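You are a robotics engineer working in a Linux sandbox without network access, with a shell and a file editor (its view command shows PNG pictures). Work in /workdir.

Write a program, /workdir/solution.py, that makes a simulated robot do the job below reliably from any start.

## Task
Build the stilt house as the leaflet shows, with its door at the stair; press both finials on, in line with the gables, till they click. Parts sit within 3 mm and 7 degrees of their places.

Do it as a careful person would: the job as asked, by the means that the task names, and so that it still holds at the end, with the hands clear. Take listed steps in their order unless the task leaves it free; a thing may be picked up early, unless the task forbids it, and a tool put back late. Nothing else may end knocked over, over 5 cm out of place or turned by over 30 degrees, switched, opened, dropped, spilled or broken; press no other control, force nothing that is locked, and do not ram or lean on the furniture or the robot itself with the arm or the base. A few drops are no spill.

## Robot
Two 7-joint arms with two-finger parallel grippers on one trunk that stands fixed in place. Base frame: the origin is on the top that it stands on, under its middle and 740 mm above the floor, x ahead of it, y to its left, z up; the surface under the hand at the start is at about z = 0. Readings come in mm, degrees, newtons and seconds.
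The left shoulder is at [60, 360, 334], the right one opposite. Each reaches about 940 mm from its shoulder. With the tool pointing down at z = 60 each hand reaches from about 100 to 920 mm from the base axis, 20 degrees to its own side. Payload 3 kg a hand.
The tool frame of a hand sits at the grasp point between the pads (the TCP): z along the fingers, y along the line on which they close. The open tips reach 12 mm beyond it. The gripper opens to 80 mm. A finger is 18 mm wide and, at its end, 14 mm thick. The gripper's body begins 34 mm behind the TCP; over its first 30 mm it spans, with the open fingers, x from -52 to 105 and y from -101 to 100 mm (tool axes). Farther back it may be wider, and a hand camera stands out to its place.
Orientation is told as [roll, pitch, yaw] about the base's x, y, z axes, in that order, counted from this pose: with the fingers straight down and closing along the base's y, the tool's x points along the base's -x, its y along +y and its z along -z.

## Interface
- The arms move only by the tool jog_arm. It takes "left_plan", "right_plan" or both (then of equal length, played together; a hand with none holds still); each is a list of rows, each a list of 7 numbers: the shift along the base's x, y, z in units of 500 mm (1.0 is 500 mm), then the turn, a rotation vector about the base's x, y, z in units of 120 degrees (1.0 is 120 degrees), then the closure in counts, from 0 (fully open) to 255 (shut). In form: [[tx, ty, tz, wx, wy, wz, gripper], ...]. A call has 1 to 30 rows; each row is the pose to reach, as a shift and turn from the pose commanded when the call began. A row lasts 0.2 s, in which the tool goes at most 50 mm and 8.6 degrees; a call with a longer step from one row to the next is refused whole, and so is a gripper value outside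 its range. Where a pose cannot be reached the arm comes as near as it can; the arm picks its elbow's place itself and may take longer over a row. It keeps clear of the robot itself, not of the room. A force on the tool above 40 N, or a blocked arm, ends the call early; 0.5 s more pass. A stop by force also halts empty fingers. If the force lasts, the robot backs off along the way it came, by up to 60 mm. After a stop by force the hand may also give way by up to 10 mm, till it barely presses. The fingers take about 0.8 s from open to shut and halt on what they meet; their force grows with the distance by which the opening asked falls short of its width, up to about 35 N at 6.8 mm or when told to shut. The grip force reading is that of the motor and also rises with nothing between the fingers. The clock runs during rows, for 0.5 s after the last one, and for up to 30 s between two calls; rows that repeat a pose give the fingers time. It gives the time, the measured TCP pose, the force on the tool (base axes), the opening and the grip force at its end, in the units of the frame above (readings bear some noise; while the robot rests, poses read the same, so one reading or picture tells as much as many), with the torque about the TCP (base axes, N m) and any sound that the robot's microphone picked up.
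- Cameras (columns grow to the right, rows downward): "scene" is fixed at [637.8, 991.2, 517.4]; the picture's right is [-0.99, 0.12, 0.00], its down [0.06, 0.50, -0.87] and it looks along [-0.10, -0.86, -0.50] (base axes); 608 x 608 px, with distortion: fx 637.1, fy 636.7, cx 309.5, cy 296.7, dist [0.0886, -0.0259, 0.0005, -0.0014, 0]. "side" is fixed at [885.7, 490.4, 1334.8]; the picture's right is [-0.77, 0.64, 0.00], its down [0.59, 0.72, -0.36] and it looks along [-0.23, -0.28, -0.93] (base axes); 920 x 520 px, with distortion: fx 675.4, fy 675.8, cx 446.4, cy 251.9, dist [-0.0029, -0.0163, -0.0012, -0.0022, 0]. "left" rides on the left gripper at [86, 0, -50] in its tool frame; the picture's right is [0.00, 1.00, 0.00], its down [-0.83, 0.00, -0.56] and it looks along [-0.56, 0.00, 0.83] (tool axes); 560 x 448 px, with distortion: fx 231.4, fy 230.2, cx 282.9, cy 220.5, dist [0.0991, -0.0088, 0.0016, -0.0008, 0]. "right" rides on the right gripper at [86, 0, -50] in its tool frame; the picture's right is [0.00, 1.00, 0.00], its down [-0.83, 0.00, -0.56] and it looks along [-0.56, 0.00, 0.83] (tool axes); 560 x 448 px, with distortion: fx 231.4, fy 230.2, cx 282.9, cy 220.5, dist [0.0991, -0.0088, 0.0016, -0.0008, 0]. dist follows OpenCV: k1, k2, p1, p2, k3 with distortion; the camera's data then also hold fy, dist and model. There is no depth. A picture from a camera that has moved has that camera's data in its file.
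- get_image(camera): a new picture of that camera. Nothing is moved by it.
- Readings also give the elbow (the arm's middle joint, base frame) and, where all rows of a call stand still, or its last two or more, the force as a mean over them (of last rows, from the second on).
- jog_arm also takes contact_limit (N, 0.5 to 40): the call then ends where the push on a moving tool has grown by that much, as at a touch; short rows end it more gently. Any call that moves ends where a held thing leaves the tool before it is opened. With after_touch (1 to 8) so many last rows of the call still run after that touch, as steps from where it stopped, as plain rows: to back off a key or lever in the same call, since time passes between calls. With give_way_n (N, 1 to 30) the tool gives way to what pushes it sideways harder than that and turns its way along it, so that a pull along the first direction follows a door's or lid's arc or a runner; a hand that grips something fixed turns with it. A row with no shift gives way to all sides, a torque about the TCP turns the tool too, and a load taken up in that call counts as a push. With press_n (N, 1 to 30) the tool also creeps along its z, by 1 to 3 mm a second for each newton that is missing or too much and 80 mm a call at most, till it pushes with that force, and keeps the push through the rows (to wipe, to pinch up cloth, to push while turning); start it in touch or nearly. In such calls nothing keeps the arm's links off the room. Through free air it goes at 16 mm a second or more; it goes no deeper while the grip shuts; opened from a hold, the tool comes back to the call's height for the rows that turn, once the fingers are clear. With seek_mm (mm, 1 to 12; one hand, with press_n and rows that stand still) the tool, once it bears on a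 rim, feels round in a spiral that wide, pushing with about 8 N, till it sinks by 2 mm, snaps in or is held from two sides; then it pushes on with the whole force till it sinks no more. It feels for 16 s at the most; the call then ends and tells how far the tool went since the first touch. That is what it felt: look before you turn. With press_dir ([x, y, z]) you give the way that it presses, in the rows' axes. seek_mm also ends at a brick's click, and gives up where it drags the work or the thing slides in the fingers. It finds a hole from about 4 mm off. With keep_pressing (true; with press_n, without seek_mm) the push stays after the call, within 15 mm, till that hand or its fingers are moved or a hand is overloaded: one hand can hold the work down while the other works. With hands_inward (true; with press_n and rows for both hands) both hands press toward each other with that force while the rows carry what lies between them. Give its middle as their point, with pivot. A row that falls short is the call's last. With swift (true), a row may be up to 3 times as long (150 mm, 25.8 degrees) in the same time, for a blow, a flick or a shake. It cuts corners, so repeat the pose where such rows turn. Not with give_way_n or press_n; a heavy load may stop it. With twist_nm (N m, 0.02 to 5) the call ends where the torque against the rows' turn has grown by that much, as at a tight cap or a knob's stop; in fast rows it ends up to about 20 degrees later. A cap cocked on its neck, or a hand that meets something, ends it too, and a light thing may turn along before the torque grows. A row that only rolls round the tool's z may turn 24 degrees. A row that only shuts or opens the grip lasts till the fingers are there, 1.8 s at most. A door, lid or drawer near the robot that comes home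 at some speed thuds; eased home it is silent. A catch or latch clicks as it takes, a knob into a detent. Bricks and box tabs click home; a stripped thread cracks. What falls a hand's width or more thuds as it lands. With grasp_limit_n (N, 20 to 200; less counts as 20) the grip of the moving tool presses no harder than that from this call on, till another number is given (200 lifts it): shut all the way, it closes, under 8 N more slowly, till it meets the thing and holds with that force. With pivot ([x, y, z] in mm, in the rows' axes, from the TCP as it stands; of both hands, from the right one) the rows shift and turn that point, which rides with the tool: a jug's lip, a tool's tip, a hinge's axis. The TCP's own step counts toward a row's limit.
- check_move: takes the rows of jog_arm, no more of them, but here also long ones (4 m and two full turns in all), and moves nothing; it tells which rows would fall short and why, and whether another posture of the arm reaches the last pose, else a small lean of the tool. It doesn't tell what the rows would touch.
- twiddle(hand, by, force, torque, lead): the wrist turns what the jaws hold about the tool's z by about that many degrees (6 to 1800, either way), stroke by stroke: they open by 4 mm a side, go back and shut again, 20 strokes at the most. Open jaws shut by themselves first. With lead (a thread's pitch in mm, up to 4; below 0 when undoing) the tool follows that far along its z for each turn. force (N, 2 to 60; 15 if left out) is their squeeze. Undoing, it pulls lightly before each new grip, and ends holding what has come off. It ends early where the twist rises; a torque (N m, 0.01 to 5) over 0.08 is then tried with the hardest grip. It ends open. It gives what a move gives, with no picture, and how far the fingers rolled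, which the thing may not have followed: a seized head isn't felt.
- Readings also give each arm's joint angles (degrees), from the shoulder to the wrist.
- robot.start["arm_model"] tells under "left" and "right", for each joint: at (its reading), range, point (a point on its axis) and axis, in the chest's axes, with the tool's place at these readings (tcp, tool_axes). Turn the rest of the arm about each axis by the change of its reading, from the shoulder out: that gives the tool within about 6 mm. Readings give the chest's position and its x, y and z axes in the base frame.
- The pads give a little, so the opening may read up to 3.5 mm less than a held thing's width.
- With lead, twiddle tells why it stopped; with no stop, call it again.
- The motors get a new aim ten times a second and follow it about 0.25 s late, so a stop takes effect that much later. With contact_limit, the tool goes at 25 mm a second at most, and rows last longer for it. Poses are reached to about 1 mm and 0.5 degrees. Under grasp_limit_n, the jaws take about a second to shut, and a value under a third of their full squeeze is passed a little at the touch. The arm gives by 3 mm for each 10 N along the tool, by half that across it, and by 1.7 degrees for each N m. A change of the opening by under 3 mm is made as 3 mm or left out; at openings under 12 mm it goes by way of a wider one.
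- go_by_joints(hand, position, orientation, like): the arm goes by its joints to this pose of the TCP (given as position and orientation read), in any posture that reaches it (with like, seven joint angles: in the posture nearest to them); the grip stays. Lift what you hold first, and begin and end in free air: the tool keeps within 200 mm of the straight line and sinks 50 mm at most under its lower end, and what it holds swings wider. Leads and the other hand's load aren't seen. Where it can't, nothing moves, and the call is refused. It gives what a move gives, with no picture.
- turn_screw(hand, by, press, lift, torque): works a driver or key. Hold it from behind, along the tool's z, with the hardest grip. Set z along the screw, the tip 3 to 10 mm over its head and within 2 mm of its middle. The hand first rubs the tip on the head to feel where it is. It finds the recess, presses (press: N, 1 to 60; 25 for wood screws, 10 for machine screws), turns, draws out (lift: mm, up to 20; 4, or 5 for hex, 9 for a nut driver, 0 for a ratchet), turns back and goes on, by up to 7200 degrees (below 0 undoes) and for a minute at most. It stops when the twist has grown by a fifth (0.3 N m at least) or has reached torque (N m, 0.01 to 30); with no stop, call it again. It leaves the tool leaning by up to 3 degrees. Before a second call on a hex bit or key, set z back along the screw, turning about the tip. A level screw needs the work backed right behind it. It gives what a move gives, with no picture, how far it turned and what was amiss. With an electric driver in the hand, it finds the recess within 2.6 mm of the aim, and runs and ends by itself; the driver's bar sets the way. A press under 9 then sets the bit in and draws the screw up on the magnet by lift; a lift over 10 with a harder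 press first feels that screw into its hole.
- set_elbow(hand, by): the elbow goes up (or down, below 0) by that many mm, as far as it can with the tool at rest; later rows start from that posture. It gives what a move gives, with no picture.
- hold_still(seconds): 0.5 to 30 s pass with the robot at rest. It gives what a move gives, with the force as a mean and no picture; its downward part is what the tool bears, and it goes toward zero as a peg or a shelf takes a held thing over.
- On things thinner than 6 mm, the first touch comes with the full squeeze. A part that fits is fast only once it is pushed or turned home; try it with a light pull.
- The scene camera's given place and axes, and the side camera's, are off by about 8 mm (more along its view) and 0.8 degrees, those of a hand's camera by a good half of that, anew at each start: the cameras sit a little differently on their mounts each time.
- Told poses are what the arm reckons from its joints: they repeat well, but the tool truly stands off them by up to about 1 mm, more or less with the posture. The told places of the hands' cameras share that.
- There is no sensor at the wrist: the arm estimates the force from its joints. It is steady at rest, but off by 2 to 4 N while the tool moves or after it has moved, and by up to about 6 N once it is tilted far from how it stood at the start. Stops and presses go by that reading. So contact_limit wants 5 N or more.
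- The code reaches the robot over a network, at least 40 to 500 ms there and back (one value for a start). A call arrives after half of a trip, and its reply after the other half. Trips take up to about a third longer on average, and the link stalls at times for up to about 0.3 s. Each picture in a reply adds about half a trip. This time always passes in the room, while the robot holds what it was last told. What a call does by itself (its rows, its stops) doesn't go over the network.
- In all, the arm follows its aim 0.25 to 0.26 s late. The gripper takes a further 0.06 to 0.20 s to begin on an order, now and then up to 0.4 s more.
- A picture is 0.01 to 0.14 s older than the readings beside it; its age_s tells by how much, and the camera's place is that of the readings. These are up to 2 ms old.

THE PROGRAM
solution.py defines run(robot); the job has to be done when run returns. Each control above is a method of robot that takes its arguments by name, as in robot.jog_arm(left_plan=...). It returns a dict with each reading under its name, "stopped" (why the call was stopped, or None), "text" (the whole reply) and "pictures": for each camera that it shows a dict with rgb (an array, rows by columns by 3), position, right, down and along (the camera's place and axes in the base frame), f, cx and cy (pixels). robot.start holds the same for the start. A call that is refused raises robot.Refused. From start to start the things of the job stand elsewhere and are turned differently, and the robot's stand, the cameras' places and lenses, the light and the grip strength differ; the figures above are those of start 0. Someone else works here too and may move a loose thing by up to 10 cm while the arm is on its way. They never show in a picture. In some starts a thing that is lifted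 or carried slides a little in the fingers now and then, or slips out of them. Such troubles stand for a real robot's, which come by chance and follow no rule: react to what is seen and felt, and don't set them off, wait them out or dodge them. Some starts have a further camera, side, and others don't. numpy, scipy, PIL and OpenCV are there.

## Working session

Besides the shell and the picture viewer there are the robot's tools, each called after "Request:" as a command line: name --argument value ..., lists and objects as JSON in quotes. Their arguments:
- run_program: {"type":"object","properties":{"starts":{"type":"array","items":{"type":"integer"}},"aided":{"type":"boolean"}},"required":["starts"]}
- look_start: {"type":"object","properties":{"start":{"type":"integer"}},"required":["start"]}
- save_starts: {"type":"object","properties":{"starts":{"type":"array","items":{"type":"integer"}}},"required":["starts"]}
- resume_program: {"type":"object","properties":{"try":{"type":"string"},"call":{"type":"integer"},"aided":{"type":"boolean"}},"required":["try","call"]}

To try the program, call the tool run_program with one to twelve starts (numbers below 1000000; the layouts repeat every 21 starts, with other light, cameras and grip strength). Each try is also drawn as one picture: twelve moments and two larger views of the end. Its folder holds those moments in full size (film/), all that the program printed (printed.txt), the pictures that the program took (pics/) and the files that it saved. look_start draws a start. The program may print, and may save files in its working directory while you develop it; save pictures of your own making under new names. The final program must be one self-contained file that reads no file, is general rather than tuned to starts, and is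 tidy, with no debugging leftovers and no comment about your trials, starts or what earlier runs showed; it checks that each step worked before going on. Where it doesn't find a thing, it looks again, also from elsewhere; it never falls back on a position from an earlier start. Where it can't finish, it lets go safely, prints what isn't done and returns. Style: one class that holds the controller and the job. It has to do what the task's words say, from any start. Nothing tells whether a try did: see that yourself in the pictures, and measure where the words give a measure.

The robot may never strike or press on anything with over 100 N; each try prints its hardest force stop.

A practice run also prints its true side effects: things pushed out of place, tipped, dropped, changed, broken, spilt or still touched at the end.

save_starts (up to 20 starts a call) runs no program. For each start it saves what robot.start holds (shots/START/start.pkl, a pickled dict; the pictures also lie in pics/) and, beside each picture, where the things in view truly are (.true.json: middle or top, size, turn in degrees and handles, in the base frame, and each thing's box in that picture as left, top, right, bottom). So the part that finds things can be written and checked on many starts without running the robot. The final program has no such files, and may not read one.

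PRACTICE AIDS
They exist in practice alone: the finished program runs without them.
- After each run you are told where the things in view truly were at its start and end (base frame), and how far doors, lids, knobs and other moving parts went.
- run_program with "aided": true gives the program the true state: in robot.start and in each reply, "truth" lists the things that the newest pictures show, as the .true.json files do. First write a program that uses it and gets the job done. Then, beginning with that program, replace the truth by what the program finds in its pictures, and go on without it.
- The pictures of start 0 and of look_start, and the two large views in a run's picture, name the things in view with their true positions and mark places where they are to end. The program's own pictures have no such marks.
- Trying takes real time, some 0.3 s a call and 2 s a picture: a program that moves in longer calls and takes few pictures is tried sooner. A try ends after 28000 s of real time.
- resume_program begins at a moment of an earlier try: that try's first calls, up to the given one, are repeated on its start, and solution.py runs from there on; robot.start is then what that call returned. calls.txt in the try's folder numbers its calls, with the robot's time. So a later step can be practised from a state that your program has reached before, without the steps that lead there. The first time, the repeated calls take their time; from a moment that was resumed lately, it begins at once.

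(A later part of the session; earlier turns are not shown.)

```bash
cd /workdir/src; cat p0_head.py p90_stock.py p91_handle.py
```

```text
"""Builds the stilt house with two arms and their hand cameras.

Every part is known by its shape. Its place is found by laying that shape over the pictures;
grips and ways are then chosen so that hands and arms stay clear of all that stands about.
Lengths are in mm, angles in degrees, and a pose is a 4 x 4 matrix in the base frame.
"""
import contextlib
import functools
import heapq
import itertools
from types import SimpleNamespace as Record

import cv2
import numpy as np
from numpy.linalg import inv, norm
from scipy.ndimage import maximum_filter, uniform_filter
from scipy.spatial import ConvexHull
from scipy.spatial.distance import cdist
from scipy.spatial.transform import Rotation


class StiltHouseBuilder:
    """The controller of both arms, and the job that it does.

    It works with these kinds of records:
      thing   a part or a fixture: its kind, shape and pose, the seat it is in, and whether it went astray
      seat    a step of the leaflet: the kind of part, the thing that bears it, and its pose there
      arm     an arm's model, joints and tool, with its load; a stance is an arm as it would stand
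      view    a picture with its camera
      grasp   the tool's pose on a part, with the width between the pads
      access  an arm's stances low at a part and clear above it
      plan    an arm and a grasp, with the accesses to pick a part up and to set it down
    A mishap raises RuntimeError. That ends the attempt, and the job goes on from what is then seen.
    """

    HANDS = ("left", "right")
    TOOL_DOWN = np.diag([-1.0, 1.0, -1.0, 1.0])
    CAMERA_PLACE = np.array([86.0, 0.0, -50.0])
    CAMERA_AXIS = np.array([-0.56, 0.0, 0.83])
    FULL_OPENING = 80.0
    EMPTY = 0.5  # the opening under which shut fingers hold nothing
    # The ranges of hue and of saturation, and the most brightness, where the table counts as white.
    TINTS = {"any": (0, 0, 1, 0, 0), "grey": (-60, 300, 0, 0.16, 2), "pale": (28, 65, 0.12, 0.33, 2),
             "green": (80, 135, 0.2, 1, 2), "teal": (140, 195, 0.2, 1, 2), "red": (-12, 12, 0.4, 1, 2),
             "clay": (8, 31, 0.28, 0.9, 2), "brown": (10, 62, 0.27, 0.8, 0.66),
             "tan": (30, 39.5, 0.3, 0.55, 2), "yellow": (38, 52, 0.36, 1, 2)}
    COLOURS = list(TINTS)
    RACKS = {"wall rack": ("window wall", "door wall", "gable", "gable"), "stilt rack": ("stilt",) * 4}
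    FIXTURES = (*RACKS, "leaflet")
    # Whence each hand looks over its side: the point aimed at, distance, heading and dip.
    OUTLOOKS = {"right": [((500, -170, 0), 400, 10, 72), ((520, -170, 0), 400, 90, 65),
                          ((490, -130, 0), 420, 160, 58)],
                "left": [((580, 430, 0), 400, 0, 75), ((600, 450, 0), 400, -70, 80),
                         ((520, 200, 0), 420, -90, 70), ((320, 430, 0), 420, -170, 62),
                         ((330, 130, 50), 420, -160, 60)]}
    # Points along the edges of a unit cube.
    CUBE_EDGES = np.array([np.roll((share, a, b), k) for a in (0, 1) for b in (0, 1)
                           for k in range(3) for share in np.linspace(0, 1, 30)])
    DEPTH_GRID = 4  # pixels to a cell of a depth map
    LEAST_MERIT = 0.35  # from which a part counts as made out in the pictures
    SHALLOW = (9.6, 10.4, 11.2, 12)  # how far the tool stays back from a flat part held by its edges
    SMALL = 45  # the radius up to which a part may be tumbled, or gripped anyhow
    FAIR_COST = 150  # from which it is better to lay a part down and grip it anew
    NUDGES = (0, 0, 2, -2, 4, -4)  # how far aside of its aim, along the pads, a part is set in at each try
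    PASSING_SLACK = 12  # how much wider than a part the fingers open when it goes from hand to hand
    TRAVEL_GAP = 14.0  # the room that an arm on its way keeps to all else
    ROW_SHIFT, CARRYING_SHIFT, ROW_TURN = 45.0, 16.0, 8.0  # the longest steps from row to row

    def __init__(self, robot):
        self.robot = robot
        self.random = np.random.default_rng(0)
        self.shapes = self.make_shapes()
        self.arms = {hand: self.make_arm(hand) for hand in self.HANDS}
        self.feet = self.foot_balls()
        self.things, self.missing, self.seats = [], [], []
        self.board = self.table = None
        self.clicked = False
        self.note_readings(robot.start)

    # ------------------------------------------------------------------ taking stock

    def look_from(self, arm, target, distance, heading, dip):
        """A view of a point from there, or None if the hand does not get there."""
        stance = self.stance(arm, self.view_pose(target, distance, heading, dip))
        roomy = stance and self.gap_to_things(stance, self.standing()) > 24
        return self.look(arm) if roomy and self.try_travel(arm, stance) else None

    def look_over(self, hand):
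        """Views from high up of a hand's side of the table."""
        views = [self.look_from(self.arms[hand], *outlook) for outlook in self.OUTLOOKS[hand]]
        return [view for view in views if view]

    def look_about(self, place, distance, dip, count):
        """Views of a place from some sides, by the nearer hand as far as it gets there."""
        views, taken = [], []
        for arm in sorted(self.arms.values(), key=lambda each: norm(each.points[0] - place)):
            if len(views) < count and not arm.load:
                self.keep_away(self.other(arm), place)
                side = np.sign(arm.points[0, 1])
                for heading in -side * np.array([0, 80, 160, -70, 120, 40, -35, 200]):
                    wanted = len(views) < count and all(abs((heading - each + 180) % 360 - 180) > 35
                                                        for each in taken)
                    if wanted and (view := self.look_from(arm, place, distance, heading, dip)):
                        views.append(view)
                        taken.append(heading)
        return views

    def keep_away(self, arm, place):
        """Parks an arm that stands near a place."""
        balls = self.arm_balls(arm)
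        if (norm(balls[:, :2] - place[:2], axis=1) - balls[:, 3]).min() < 170:
            self.park(arm)

    def first_rests(self, kind):
        """How a part is laid out for the job."""
        heights = {"stilt": 6, "gable": 16, "window wall": 16, "door wall": 16, "finial": 8}
        return self.pose([(0, 0, heights.get(kind, 0))], (0, 90 * (kind == "finial"), 0))

    def fallen_rests(self, shape, count=2000):
        """Many ways in which a part may lie: on any side or aslant, on the table or on things."""
        hull = ConvexHull(shape.corners)
        slants = self.random.normal(size=(count, 3)) * self.random.choice((1e-3, 0.15, 0.6), (count, 1))
        downs = self.unit(hull.equations[self.some_faces(hull, count), :3] + slants)
        poses = self.pose(turn=self.unit(np.cross(downs, (0, 0, -1))) * np.degrees(np.arccos(-downs[:, 2:])))
        poses[:, 2, 3] = (self.random.choice((0, 0, 0, 0, 8, 17, 17, 17, 45, 74), count)
                          - (poses[:, 2, :3] @ shape.corners.T).min(axis=1))
        return poses

    def discover(self, kind, views):
        """Finds a thing as it is laid out; if the views do not show it, it is sought in more."""
        for more in (None, "left", "right"):
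            views = views + (self.look_over(more) if more else [])
            thing, merit = self.find(kind, views, self.first_rests(kind))
            if merit > (0.1 if kind == "board" else 0.25):
                self.things.append(thing)
                return thing
        raise RuntimeError(f"no {kind} is seen")

    def add_rack(self, kind):
        """Puts a rack under the row of parts that stand in it."""
        places = np.array([thing.pose[:2, 3] for thing in self.things if thing.kind in self.RACKS[kind]])
        x, y = np.linalg.svd(places - places.mean(axis=0))[2][0]
        pose = self.pose((*places.mean(axis=0), 0), (0, 0, np.degrees(np.arctan2(y, x))))
        self.things.append(self.make_thing(kind, pose))

    def calibrate(self, views, things, reaches):
        """Finds how both cameras sit on their mounts from things that many views share."""
        for view in views:
            view.play = 0.3
        groups = [([thing], self.on_level(4, 4)) for thing in things]
        self.fit(views, groups, reaches, eyes=list(self.arms.values()))

    def calibrate_roughly(self, views):
        """Turns each view so that it shows the board in its place, and calibrates from that."""
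        pose, aligned = self.board.pose, []
        for view in views:
            merit = self.search_about(self.board, [view], pose, self.spread(10, (0, 0, 2)),
                                      self.spread(5, 1))
            if merit > 0.45:
                camera = self.camera(view)
                view.offset = inv(camera) @ pose @ inv(self.board.pose) @ camera
                aligned.append(view)
            self.board.pose = pose
        self.calibrate(aligned, [self.board], (2, 3, 2, 2))

    def tell_walls_apart(self, views):
        """Swaps the two walls if the views suit that better."""
        walls = [thing for thing in self.things if thing.kind in ("window wall", "door wall")]
        merits = []
        for _ in range(2):
            walls[0].pose, walls[1].pose = walls[1].pose, walls[0].pose
            merits.append(sum(self.merit(wall, views) for wall in walls))
        if merits[0] > merits[1]:
            walls[0].pose, walls[1].pose = walls[1].pose, walls[0].pose

    def take_stock(self):
        """Finds the board, the leaflet and all parts, and calibrates both cameras on them."""
        sides = {hand: self.look_over(hand) for hand in ("right", "left")}
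        views = sides["right"] + sides["left"]
        self.board = self.discover("board", views)
        self.calibrate_roughly(views)
        self.discover("leaflet", views)
        for rack, kinds in self.RACKS.items():
            for kind in kinds:
                self.discover(kind, sides["right"])
            self.add_rack(rack)
        self.tell_walls_apart(sides["right"])
        for kind in ("roof", "floor", "jar", "finial", "finial", "stair"):
            self.discover(kind, sides["left"])
        for arm in self.arms.values():
            side = np.sign(arm.points[0, 1])
            near = (self.look_from(arm, self.middle(self.board), 240, -side * heading, dip)
                    for heading, dip in ((160, 75), (80, 55), (0, 70)))
            views += [view for view in near if view]
            self.park(arm)
        parts = [thing for thing in self.things if thing.kind != "leaflet"]
        self.calibrate(views, parts, (4, 3, 2, 1.5, 1.5))
        corners = np.vstack([self.corners(thing)[:, :2] for thing in self.things])
        self.table = corners.min(axis=0), corners.max(axis=0)

    # ------------------------------------------------------------------ finding a part again

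    def best_place(self, thing, views, distance):
        """Where the views best show a missing part, with the merit.

        It may be where it was, in a seat close by, shifted on the table, or fallen over.
        """
        near, found = (self.middle(thing), distance), []
        seats = [seat for seat in self.seats if seat.kind == thing.kind and not self.occupant(seat)
                 and norm((self.home(seat) - thing.pose)[:2, 3]) < 12]
        seated = [min(self.goals(seat), key=lambda goal: abs(self.twist(goal, thing.pose))) for seat in seats]
        for pose in [thing.pose] + seated:
            same = self.changed(thing, pose=pose)
            found.append((same, self.search_about(same, views, pose, self.spread(2, 4), self.spread(1.5, 2))))
        rests = np.array([self.first_rests(thing.kind)[0], thing.pose])
        for level in (True, False):
            if max(merit for _, merit in found) < 0.6:
                found.append(self.find(thing.kind, views, rests, near, level))
            rests = self.fallen_rests(thing.shape)
        return max(found, key=lambda each: each[1])

    def seek(self, thing):
        """Looks for a missing part about its last place, in ever wider rings. Returns the close views."""
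        place, views = np.append(self.middle(thing)[:2], max(40, 0.6 * self.middle(thing)[2])), []
        for distance, dip, ring in ((270, 65, 200), (330, 48, 300), (420, 75, 900)):
            views += self.look_about(place, distance, dip, 3)
            found, merit = self.best_place(thing, views, ring) if views else (None, 0)
            if merit > 0.25:
                self.things.append(found)
                close = self.look_about(self.middle(found), 150 + thing.shape.radius, 60, 2)
                self.things.pop()
                found, merit = self.best_place(found, close + views[-3:], 40)
                if merit > 0.4:
                    thing.pose = self.raised(found.pose, max(0, -self.lowest(found)))
                    return close + views
        raise RuntimeError(f"the {thing.kind} is not found again")

    def clash(self, one, other):
        """Whether two parts reach well into each other."""
        return any(self.depth_in(planes, self.carry(inv(outer.pose), self.points(inner))).max() > 4
                   for inner, outer in ((one, other), (other, one)) for planes in outer.shape.planes)

    def check_things(self, things, views):
        """Measures things anew in views that show them; those that are not there go missing.

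        Parts that others have been built upon cannot have left their seats. A loose part
        cannot be where another one has come to lie.
        """
        for thing in things:
            if thing.seat and not self.has_headroom(thing, thing.pose):
                continue
            if self.is_loose(thing) and any(self.clash(thing, other) for other in self.things
                                            if other.astray and other is not thing):
                self.miss(thing)
            elif sum(self.visible_edges(view, thing, self.things)[3].sum() for view in views) > 60:
                seen = self.changed(thing)
                self.things = self.without(self.things, [thing])
                merit = self.search_about(seen, views, seen.pose, self.spread(1.5, 2), self.spread(1.5, 2))
                self.things.append(thing)
                shift, turn = self.difference(thing.pose, seen.pose)
                if merit < 0.2 or (merit > 0.4 and (norm(shift) > 3.5 or norm(turn) > 6)):
                    self.miss(thing)

    def landed(self, thing):
        """The pose of a part that has sunk straight down onto what is below it."""
        points = self.points(thing, 4)
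        heights = points[:, 2] - self.levels(points, self.standing(thing))
        return self.raised(thing.pose, -max(0, heights.min()))

    def miss(self, thing):
        """Notes that a thing is not where it was taken to be."""
        if self.holder(thing):
            self.holder(thing).load = None
            thing.pose = self.landed(thing)
        self.things = self.without(self.things, [thing])
        self.missing.append(thing)
< truncated lines 277-342 >
...rough
                arm.grasp = arm.first_grasp = inv(arm.tool) @ thing.pose
                arm.width = grasp.width if grasp.rough else min(grasp.width, arm.opening + 1.5)
                return True
            self.set_opening(arm, opening)
        return False

    def grip(self, thing, plan):
        """Comes down on a part and takes hold of it."""
        top, out, near, tool = (self.over(thing.pose @ plan.grasp.tool, height)
                                for height in (plan.pick.rise, 29, 3, 0))
        self.glide(plan.arm, top)
        way = self.line(top, out, 10) + self.line(out, near, 10) + self.line(near, tool, 1)
        if not self.close_on(plan.arm, thing, plan.grasp, way):
            plan.arm.vain.append(tool)
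            self.lift(plan.arm, plan.pick.rise)
            self.lose(thing, "is not felt where it was seen")

    def approach(self, plan):
        self.set_opening(plan.arm, plan.pick.low.opening)
        self.travel(plan.arm, plan.pick.top)

    def pick(self, thing, plan):
        """Goes to a part, looks whether it is still there, grips it and lifts it."""
        self.approach(plan)
        self.confirm(thing, [self.look(plan.arm)])
        self.grip(thing, plan)
        self.lift(plan.arm, plan.pick.rise)

    def two_views(self, arm):
        """A view of each hand; where they disagree, that of this hand counts."""
        views = [self.look(arm), self.look(self.other(arm))]
        views[0].play, views[1].play = 0.15, 1.0
        return views

    def measure_house(self, views):
        self.fit(views, [(self.house(), self.spread((1.5, 1.5, 0.4), (0.02, 0.02, 0.5)))], (5, 3, 2))

    def both_views(self, arm):
        """A view of each hand, and the house measured anew as the working hand sees it."""
        views = self.two_views(arm)
        self.measure_house(views)
        if self.merit(self.board, views) < 0.2:
            self.lose(self.board, "is not where it was")
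        return views

    def search_load(self, arm, views, slack):
        """Seeks a held part in the plane of the pads, more widely if it has slid. Tells its merit.

        The farther a pose lies from the former one, the better it has to show.
        """
        load, former, found = arm.load, arm.load.pose, []
        for shift, turn, count in ((4, 5, 1200), (12, 5, 5000), (16, 20, 6000), (4, 5, 1200)):
            start, slide = load.pose, self.spread((shift, 0.3, shift), (0.5, turn, 0.5), arm.tool)
            merit = self.search_about(load, views, arm.tool, slide, slack, count)
            found.append((merit - 0.004 * self.travelled(load, former), merit, load.pose))
            if merit > 0.6 and self.travelled(load, start) < 2:
                break
        _, merit, load.pose = max(found, key=lambda each: each[0])
        return merit

    def measure_load(self, arm, views, base=None):
        """Measures how a part sits in the fingers, and where the part that is to bear it is.

        Tells whether the part is made out, and how far it has slid.
        """
        load, start = arm.load, arm.load.pose
        slack = self.spread((1.5, 0.5, 1.5), (0.7, 2, 0.7), arm.tool)
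        merit = self.search_load(arm, views, slack)
        plain = merit > self.LEAST_MERIT + 0.1 * (self.travelled(load, start) > 10)
        if not plain:
            load.pose = start
        groups = [([load], slack)]
        if base:
            groups.append(([base], self.spread((0.4, 0.4, 0.3), (0.1, 0.1, 0.3))))
        if base and base is not self.board:
            groups.append((self.without(self.house(), [base]), self.spread(0.2, 0.05)))
        self.fit(views, groups, (3, 2, 1.5, 1.5))
        arm.grasp = inv(arm.tool) @ load.pose
        return plain, self.travelled(load, start)

    def lower(self, arm, goal, entry):
        """Lowers a held part into its place. Tells how far above it the part has stopped."""
        tool = goal @ inv(arm.grasp)
        high = self.raised(tool, entry + 2)
        if self.glide(arm, high, 5, contact_limit=12):
            self.jog(arm, [high] + self.line(high, self.raised(tool, -0.8), 1.5), contact_limit=8)
        return arm.tool[2, 3] - tool[2, 3]

    def rub_in(self, arm, height, radius):
        """Leads a part that bears on a rim round a spiral, so lightly that what is below stays.

        The part stands that high above its place; tells how high it stands afterwards.
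        """
        level, shares = arm.tool[2, 3] - height, np.linspace(0, 1, 19)
        places = radius * (0.4 + 0.6 * shares) * np.exp(4.5j * np.pi * shares)
        spiral = [self.moved(arm.tool, (place.real, place.imag, 0)) for place in places]
        self.jog(arm, spiral + [arm.tool], press_n=2, press_dir=[0, 0, -1])
        self.glide(arm, self.raised(arm.tool, level - 0.8 - arm.tool[2, 3]), 1.5, contact_limit=8)
        return arm.tool[2, 3] - level

    def release(self, arm, access):
        arm.load = None
        self.set_opening(arm, access.low.opening)
        self.lift(arm, access.rise)

    def put_down(self, plan):
        """Sets a held part down on the table. One that hangs askew has to be looked for afterwards."""
        arm, thing, access = plan.arm, plan.arm.load, plan.place
        self.travel(arm, access.top)
        if not arm.askew and self.measure_load(arm, [self.look(arm)])[1] > 3:
            access = self.way_in(thing, self.raised(plan.pose, 3))
        self.lower(arm, self.raised(plan.pose, -2), 8)
        self.release(arm, access)
        thing.pose, thing.astray = plan.pose, False
        if arm.askew:
            self.lose(thing, "had to be laid down askew")

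    def drag(self, thing, plan):
        """Draws a part along with a corner of the shut fingers in its window, and then looks for it."""
        arm, shift = plan.arm, (plan.place.low.tool - plan.pick.low.tool)[:3, 3] * (1, 1, 0)
        self.approach(plan)
        self.confirm(thing, [self.look(arm)])
        top, out, tool = (self.over(thing.pose @ plan.grasp.tool, height)
                          for height in (plan.pick.rise, 29, 0))
        self.glide(arm, top)
        self.jog(arm, self.line(top, out, 10) + self.line(out, self.raised(tool, -7), 4), contact_limit=6)
        strokes = int(norm(shift) / 46) + 1
        for _ in range(strokes if norm((arm.tool - tool)[:, 3]) < 8 else 0):
            stroke = [arm.tool] * 4 + self.line(arm.tool, self.moved(arm.tool, shift / strokes), 3)
            if not self.jog(arm, stroke, press_n=5, press_dir=[0, 0, -1], contact_limit=18):
                break
        thing.pose = self.moved(thing.pose, (arm.tool - tool)[:3, 3])
        self.lift(arm, plan.place.rise)
        self.lose(thing, "had to be drawn out")

    def hand_over(self, plan):
        """Passes a held part to the other hand."""
        giver, taker, thing = plan.first.arm, plan.second.arm, plan.first.arm.load
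        self.park(taker)
        self.set_opening(taker, plan.taking.near.opening)
        self.travel(giver, plan.giving.near)
        if not self.try_travel(taker, plan.taking.away):
            raise RuntimeError("the hands do not get together")
        self.measure_load(giver, self.two_views(taker))
        if not self.hands_fit(self.present_grasp(giver), plan.second.grasp, 2):
            raise RuntimeError(f"the {thing.kind} has slid too far in the fingers")
        tool = thing.pose @ plan.second.grasp.tool
        self.glide(taker, tool @ self.pose((0, 0, -60)))
        taken = self.close_on(taker, thing, plan.second.grasp, self.line(taker.tool, tool, 10))
        leaver, stances = (giver, plan.giving) if taken else (taker, plan.taking)
        leaver.load = None
        self.set_opening(leaver, stances.near.opening)
        self.glide(leaver, leaver.tool @ inv(stances.near.tool) @ stances.away.tool, 15)
        if not taken:
            raise RuntimeError(f"the other hand does not get hold of the {thing.kind}")
        self.measure_load(taker, self.two_views(taker))

    def bring_over(self, arm, seat, twin):
        """Carries a held part high over its seat, and looks at it from new sides till it is plain."""
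        thing, watcher = arm.load, self.other(arm)
        for _ in range(3):
            access = self.way_in(thing, self.home(seat) @ twin)
            self.travel(arm, access.top)
            self.post_watcher(thing, access, seat.entry + 7)
            plain, slide = self.measure_load(arm, self.both_views(arm), seat.base)
            if plain and slide < 5:
                break
            watcher.vain.append(watcher.tool)

    def hover(self, arm, seat, twin):
        """Holds a part just over its seat and measures both there. Returns the stances for going in.

        A gable comes down a little farther out, so that it passes the ends of the walls.
        """
        access = self.way_in(arm.load, self.home(seat) @ twin)
        outward = (seat.kind == "gable") * self.unit((self.home(seat) - seat.base.pose)[:2, 3])
        for _ in range(3):
            self.glide(arm, self.moved(access.low.tool, (*4 * outward, seat.entry + 7)), 15, contact_limit=12)
            _, slide = self.measure_load(arm, self.both_views(arm), seat.base)
            access = self.way_in(arm.load, self.home(seat) @ twin)
            if slide < 4:
                break
        return access

    def goes_in(self, arm, seat, aim):
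        """Lowers a held part toward a seat and rubs it in if need be. Tells whether it is in."""
        height = self.lower(arm, aim, seat.entry)
        for radius in () if seat.kind == "finial" else (2, 3.2):
            if 1.3 < height < seat.entry + 3:
                height = self.rub_in(arm, height, radius)
        return height < 0.35 * seat.entry

    def insert(self, arm, seat, twin):
        """Sets a held part into its seat. If it stays out, it is lifted and tried a little aside."""
        thing = arm.load
        self.bring_over(arm, seat, twin)
        top = arm.tool[2, 3]
        try:
            for nudge in self.NUDGES:
                access = self.hover(arm, seat, twin)
                goal = self.home(seat) @ twin
                along_pads = self.unit(np.cross(access.low.tool[:3, 1], (0, 0, 1)))
                if self.goes_in(arm, seat, self.moved(goal, nudge * along_pads)):
                    self.release(arm, access)
                    thing.pose = goal
                    return
            arm.vain.append(arm.tool)
            raise RuntimeError(f"the {thing.kind} does not go in")
        except RuntimeError:
            self.lift(arm, max(30, top - arm.tool[2, 3]))
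            raise

    def way_in(self, thing, goal):
        """The stances for setting a held part down at a pose."""
        plan = self.plan_move(thing, [goal])
        if not plan:
            raise RuntimeError(f"the {thing.kind} has slid too far in the fingers")
        return plan.place

    def check_seat(self, arm, thing):
        """Measures a part that was let go, and notes whether it sits in a seat."""
        anchor, pose = self.board.pose, thing.pose
        views = self.both_views(arm)
        thing.pose = self.board.pose @ inv(anchor) @ pose
        if thing.kind == "finial":
            self.measure_roof(views, thing)
        turn = 0 if thing.kind == "jar" else 3
        self.fit(views, [([thing], self.spread(1.5, (2, 2, turn)))], (4, 3, 2, 1.5, 1.5))
        self.settle(thing)
        if self.merit(thing, views) < self.LEAST_MERIT or not thing.seat:
            self.lose(thing, "is not seen in its seat")

    def measure_roof(self, views, finial):
        """Measures how far the roof, with its finials, has slid along its ridge."""
        roof, = self.of_kind("roof")
        group = [roof] + [each for each in self.of_kind("finial") if each.seat or each is finial]
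        self.fit(views, [(group, self.spread((3, 0.2, 0.2), 0.1, roof.pose))], (6, 4, 3, 2, 1.5))

    def roof_slip(self):
        """The shift by which the roof stands off its seat along its ridge."""
        roof, = self.of_kind("roof")
        home = self.home(roof.seat)
        return home[:3, 0] * (home[:3, 0] @ (roof.pose - home)[:3, 3])

    def sits(self, thing, seat):
        """Whether a part sits in a seat. A loose finial may be turned anyhow, and the roof may slide."""
        seen = inv(self.home(seat)) @ thing.pose @ self.nearest_twin(thing, seat)
        loose, turn = seat.kind == "finial" and not seat.clicked, abs(self.twist(np.eye(4), seen))
        off = (seen[:3, 3] - (0, 0, 2 * loose)) * (0.4 if seat.kind == "roof" else 1, 1, 1)
        return (norm(off) < 2.5 + loose and self.lean(seen) < 6 + 4 * loose
                and (turn < 6 or loose or seat.kind == "jar"))

    def settle(self, thing):
        """Notes the seat that a part sits in. One that bears others takes on the seat's sides."""
        seats = (seat for seat in self.seats if seat.kind == thing.kind and self.sits(thing, seat))
        thing.seat = next(seats, None)
        if thing.seat and any(seat.base is thing for seat in self.seats):
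            thing.pose = thing.pose @ self.nearest_twin(thing, thing.seat)

    def nearest_twin(self, thing, seat):
        """The turn that leaves a part looking the same and brings it most in line with a seat."""
        return min(thing.shape.twins, key=lambda twin: abs(self.twist(self.home(seat), thing.pose @ twin)))

    def press_on(self, finial, seat):
        """Takes a finial on its peg by its cross, turns it and presses it home.

        The hand also keeps the roof from sliding along its ridge, and draws it back if it has.
        """
        cross = self.pose((0, 0, 26.5), (0, 0, 90)) @ self.TOOL_DOWN
        grasps = [Record(tool=twin @ cross, width=4, rough=False, cost=0) for twin in finial.shape.twins]
        twin = self.nearest_twin(finial, seat)
        plan = self.plan_move(finial, [self.home(seat) @ twin], grasps)
        if not plan:
            raise RuntimeError("no hand can turn the finial")
        arm = plan.arm
        self.approach(plan)
        turning = self.following(plan.pick.low, self.line(plan.pick.low.tool, plan.place.low.tool))
        self.post_watcher(finial, plan.pick, 0, *turning, plan.place.top)
        self.check_seat(arm, finial)
        self.grip(finial, plan)
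        slip = self.roof_slip()
        tool = self.moved(arm.tool, -slip, (0, 0, self.twist(finial.pose, self.home(seat) @ twin)))
        self.glide(arm, tool, 1)
        for thing in [seat.base] + [each for each in self.of_kind("finial") if each.seat]:
            thing.pose = self.moved(thing.pose, -slip)
        self.clicked = seat.clicked
        for force in (8, 12, 16, 20, 25, 30, 30):
            if not self.clicked:
                self.jog(arm, [self.raised(tool, arm.tool[2, 3] - tool[2, 3])] * 8, press_n=force)
        seat.clicked = self.clicked
        self.release(arm, plan.place)
        finial.pose = self.home(seat) @ twin
        self.check_seat(arm, finial)
        if not seat.clicked:
            raise RuntimeError("the finial does not click")
```

```bash
cd /workdir/src; tail -n 32 p90_stock.py; head -n 42 p91_handle.py; cat p92_job.py
```

```text
            thing.pose = self.landed(thing)
        self.things = self.without(self.things, [thing])
        self.missing.append(thing)
        thing.seat, thing.astray = None, True

    def find_missing(self):
        """Finds all missing parts again, and checks what lies round about them."""
        for arm in self.arms.values():
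            if self.missing and not arm.load:
                self.back_off(arm)
        checked = []
        while self.missing:
            thing, start = self.missing[0], self.missing[0].pose
            views = self.seek(thing)
            if thing is self.board:
                for part in self.house()[1:]:
                    part.pose = thing.pose @ inv(start) @ part.pose
            self.things.append(self.missing.pop(0))
            self.measure_house(views)
            self.settle(thing)
            checked.append(thing)
            near = [each for each in self.without(self.standing(), checked + self.missing)
                    if each.kind not in self.FIXTURES
                    and norm(self.middle(each) - self.middle(thing)) < 120 + each.shape.radius]
            self.check_things(near, views)
            checked += near

    def back_off(self, arm):
        """Takes a low hand straight up, if it is free to go."""
        way = self.leg(arm, [self.raised(arm.tool, max(0, 170 - arm.tool[2, 3]))], self.gap)
        if way:
            self.jog(arm, [stance.tool for stance in way[1:]])

    # ------------------------------------------------------------------ picking and placing

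    def house(self):
        return [self.board] + [thing for thing in self.things if thing.seat]

    @staticmethod
    def home(seat):
        """The pose of a part that sits in a seat."""
        return seat.base.pose @ seat.pose

    def lose(self, thing, reason):
        """Puts a thing down as missing, and ends the present attempt."""
        self.miss(thing)
        raise RuntimeError(f"the {thing.kind} {reason}")

    def confirm(self, thing, views):
        """Measures a lying part anew."""
        turn = thing.kind != "jar" or abs(thing.pose[2, 2]) < 0.9
        merit = self.search_about(thing, views, thing.pose, self.spread((2, 2, 0), (0, 0, 3 * turn)),
                                  self.on_level(2, 4 * turn))
        if merit < (0.2 if thing.astray else 0.3):
            self.lose(thing, "is not where it was")

    def lift(self, arm, rise):
        """Takes a tool up from a grip, slowly at first."""
        start, slow, out, top = (self.over(arm.tool, height) for height in (0, 15, 30, rise))
        self.jog(arm, self.line(start, slow, 5) + self.line(slow, out, 20) + self.line(out, top, 20))

    def close_on(self, arm, thing, grasp, poses):
        """Leads open fingers through poses onto a part and shuts them. Tells whether they hold it."""
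        opening = arm.opening
        self.jog(arm, poses, contact_limit=9)
        if norm((arm.tool - poses[-1])[:, 3]) < 2.5:
            self.set_opening(arm, 0)
            if max(0 if grasp.rough else grasp.width - 4.5, 1.5) < arm.opening < grasp.width + 3:
                arm.load, arm.askew = thing, grasp.rough
                arm.grasp = arm.first_grasp = inv(arm.tool) @ thing.pose
                arm.width = grasp.width if grasp.rough else min(grasp.width, arm.opening + 1.5)
                return True
            self.set_opening(arm, opening)
        return False

    # ------------------------------------------------------------------ the job

    def make_seats(self):
        """The leaflet's steps: each part, what bears it, its place there, and how deep it goes in."""
        steps = [("stilt", "board", (x, y, 6), 0, 12) for y in (44, 2) for x in (-44, 44)]
        steps += [("floor", "board", (0, 23, 66), 0, 11),
                  ("window wall", "floor", (0, 35.5, 8), 0, 8),
                  ("door wall", "floor", (0, -35.5, 8), 0, 8),
                  ("gable", "floor", (-59.5, 0, 8), 90, 8), ("gable", "floor", (59.5, 0, 8), 90, 8),
                  ("jar", "board", (47, -62, 13), 0, 5), ("stair", "board", (0, -53.5, 13), 0, 5),
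                  ("roof", "floor", (0, 0, 40.3), 0, 12),
                  ("finial", "roof", (-57, 0, 82), 0, 8), ("finial", "roof", (57, 0, 82), 0, 8)]
        return [Record(kind=kind, base=self.of_kind(base)[0], entry=entry, clicked=False, mishaps=0,
                       pose=self.pose(place, (0, 0, yaw))) for kind, base, place, yaw, entry in steps]

    def of_kind(self, kind):
        return [thing for thing in self.things if thing.kind == kind]

    def twins(self, seat):
        """The ways in which a part may go into its seat; a finial first goes on loose, turned anyhow."""
        if seat.kind == "finial":
            return [self.pose((0, 0, 2.5), (0, 0, yaw)) for yaw in range(0, 360, 20)]
        return self.shapes[seat.kind].twins

    def goals(self, seat):
        return [self.home(seat) @ twin for twin in self.twins(seat)]

    def lay_aside(self, thing, plan):
        if not self.holder(thing):
            self.pick(thing, plan)
        self.put_down(plan)

    def pass_on(self, thing, plan):
        """Hands a part over; one that lies is only picked up, and measured for a new plan."""
        if self.holder(thing):
            self.hand_over(plan)
        else:
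            self.pick(thing, plan.first)
            self.measure_load(plan.first.arm, [self.look(plan.first.arm)])

    def plan_regrip(self, thing, goals):
        """A move that lays a part down so that one hand can then bring it to a goal, or None."""
        known = {}
        return self.plan_aside(thing, self.first_rests(thing.kind)[0],
                               lambda: self.plan_move(thing, goals, None, self.FAIR_COST, known))

    def plan_tumble(self, thing):
        """A move that turns a small part which is upside down as far back as can be done; or None."""
        sides = [self.pose(turn=way * tilt * axis)
                 for tilt in (25, 45, 72, 105) for way in (1, -1) for axis in np.eye(3)[:2]
                 if thing.shape.radius < self.SMALL and self.lean(thing.pose) > max(99, tilt + 20)]
        return next(filter(None, (self.plan_aside(thing, side) for side in sides)), None)

    def can_lift(self, thing):
        return self.plan_move(thing, [thing.pose], self.grasps(thing.shape) + self.rough_grasps(thing))

    def clear_neighbour(self, thing, goals):
        """Lays aside a loose part that hinders another one, where it lies or at its goal."""
        places = np.array([self.middle(thing), goals[0][:3, 3]])
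        loose = sorted(filter(self.is_loose, self.standing(thing)),
                       key=lambda each: cdist(self.corners(each), places).min())
        stuck = not self.can_lift(thing)
        for count in range(1, 6 if stuck else 3):
            with self.supposing(loose[:count], self.pose((0, 0, -1000))):
                helps = self.can_lift(thing) if stuck else (
                    self.plan_move(thing, goals, dearest=self.FAIR_COST) or self.plan_regrip(thing, goals))
            for other in loose[count - 1::-1] if helps else []:
                least = cdist([self.middle(other)], places).min() + 50
                if plan := self.plan_aside(other, other.pose,
                                           lambda: cdist([self.middle(other)], places).min() > least):
                    self.lay_aside(other, plan)
                    return True
        return False

    def shut_in(self):
        """The parts on the table that no hand would get at, once the steps before their own are done."""
        used, found = [], []
        with contextlib.ExitStack() as built:
            for seat in self.seats:
                part = self.without(self.of_kind(seat.kind), used)[0]
                if self.lowest(part) < 3 and not self.plan_move(part, [part.pose]):
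                    found.append(part)
                built.enter_context(self.supposing([part], self.home(seat)))
                used.append(part)
        return found

    def clear_site(self):
        """Lays aside what the house would shut in."""
        for thing in self.shut_in():
            if plan := self.plan_move(thing, [thing.pose]) and self.plan_aside(thing, thing.pose):
                self.lay_aside(thing, plan)

    def set_down(self, arm):
        """Frees a hand. Its part is laid down as it was laid out if that can be done, or else as it hangs.

        If the way it seems to hang allows for neither, that is not trusted any more.
        """
        thing = arm.load
        if plan := self.plan_aside(thing, self.first_rests(thing.kind)[0]):
            self.put_down(plan)
            return
        for height in (0, 10, 25):
            if plan := self.plan_aside(thing, self.TOOL_DOWN @ arm.grasp, height=height):
                self.put_down(plan)
                self.lose(thing, "had to be laid down as it hung")
        arm.grasp, arm.askew = arm.first_grasp, True
        raise RuntimeError(f"there is no room for the {thing.kind}")

    def empty_hands(self):
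        for arm in self.arms.values():
            if arm.load:
                self.set_down(arm)

    def make_way(self, thing, goals):
        """Does one thing toward bringing a part to a goal, if one hand cannot do that at once."""
        holder = self.holder(thing)
        if (holder or thing.astray) and (plan := self.plan_pass(thing, goals)):
            self.pass_on(thing, plan)
        elif plan := self.plan_regrip(thing, goals):
            self.lay_aside(thing, plan)
        elif holder:
            self.set_down(holder)
        elif plan := self.plan_tumble(thing):
            self.lay_aside(thing, plan)
            self.lose(thing, "had to be tipped over")
        elif thing.astray and (plan := self.plan_aside(thing, thing.pose)):
            self.lay_aside(thing, plan)
        elif thing.astray and (plan := self.plan_drag(thing)):
            self.drag(thing, plan)
        elif thing.astray and (plan := self.plan_aside(thing, thing.pose, grasps=self.rough_grasps(thing))):
            self.lay_aside(thing, plan)
        elif not self.clear_neighbour(thing, goals):
            if not (plan := self.plan_pass(thing, goals)):
                return False
            self.pass_on(thing, plan)
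        return True

    def candidates(self, seat):
        """The parts for a seat: one that is held, at first one that lies on the board, or else all."""
        things = [thing for thing in self.of_kind(seat.kind) if not thing.seat]
        things.sort(key=lambda thing: (thing.astray, -thing.pose[0, 3]))
        on_board = [thing for thing in things if thing.astray and seat.mishaps < 4
                    and abs(self.carry(inv(self.board.pose), self.middle(thing))[:2]).max() < 110]
        return [thing for thing in things if self.holder(thing)] or on_board or things

    def choose(self, seat):
        """A part for a seat and a plan for it, after making way for it if need be.

        If there is none, the part is looked at anew, and grips at finer steps are tried next time.
        """
        dearest = self.FAIR_COST
        for rounds_left in range(10, -1, -1):
            things, goals = self.candidates(seat), self.goals(seat)
            for thing in things:
                if plan := self.plan_move(thing, goals, dearest=dearest):
                    return thing, plan
            if dearest == np.inf:
                break
            if rounds_left < 2 or not any(self.make_way(thing, goals) for thing in things):
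                dearest = np.inf
        seat.mishaps += 3
        things[0].shape.grasps, things[0].shape.grasp_step = None, 5
        self.empty_hands()
        self.lose(things[0], "cannot be gripped")

    def fill(self, seat):
        """Brings a part into a seat while the other hand watches, and checks that it sits."""
        thing, plan = self.choose(seat)
        twin = self.twins(seat)[plan.index]
        if not self.holder(thing):
            self.post_watcher(thing, plan.place, seat.entry + 7, plan.pick.low, plan.pick.top)
            self.pick(thing, plan)
        seat.clicked = False
        self.insert(plan.arm, seat, twin)
        self.check_seat(plan.arm, thing)

    def occupant(self, seat):
        return next((thing for thing in self.things if thing.seat is seat), None)

    def open_seats(self):
        return [seat for seat in self.seats
                if not self.occupant(seat) or (seat.kind == "finial" and not seat.clicked)]

    def work_on(self, seat):
        """Does what is next for a seat. After a mishap the job goes on from how things then are."""
        try:
            if any(arm.askew or arm.load.kind != seat.kind or seat.mishaps % 3 == 2
                   for arm in self.arms.values() if arm.load):
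                self.empty_hands()
            if not any(thing.seat or self.holder(thing) for thing in self.things):
                self.clear_site()
            if self.occupant(seat):
                self.press_on(self.occupant(seat), seat)
            else:
                self.fill(seat)
        except (RuntimeError, self.robot.Refused) as mishap:
            seat.mishaps += 1
            if seat.mishaps > 19:
                raise
            print(f"Trying again: {mishap}.")
        self.find_missing()

    def inspect(self):
        """Looks at the finished house from all round."""
        views = self.look_about(self.middle(self.board) + (0, 0, 90), 290, 40, 3)
        self.check_things(self.house(), views)
        self.find_missing()

    def centre_roof(self):
        """Draws the roof back by a finial if it stands off its seat."""
        for seat in self.seats[:-3:-1] * 2:
            if not self.open_seats() and norm(self.roof_slip()) > 0.7:
                self.work_on(seat)

    def build(self):
        """Does the leaflet's steps in their order, until a look at the house finds nothing amiss."""
        self.take_stock()
        self.seats = self.make_seats()
        for _ in range(3):
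            while seats := self.open_seats():
                self.work_on(seats[0])
            self.centre_roof()
            self.inspect()
            if not self.open_seats():
                return
        raise RuntimeError("parts keep leaving their seats")

    def clear_hands(self):
        """Sets down what a hand still holds, and takes both hands away."""
        for _ in range(3):
            with contextlib.suppress(RuntimeError, self.robot.Refused):
                self.empty_hands()
        for arm in self.arms.values():
            with contextlib.suppress(RuntimeError, self.robot.Refused):
                self.back_off(arm)
                self.park(arm)

    def run(self):
        try:
            self.build()
        except (RuntimeError, self.robot.Refused) as trouble:
            left = ", ".join(seat.kind for seat in self.open_seats()) if self.seats else "all parts"
            print(f"Not done, since {trouble}. Not in place: {left or 'nothing that is known of'}.")
        self.clear_hands()


def run(robot):
    StiltHouseBuilder(robot).run()
```

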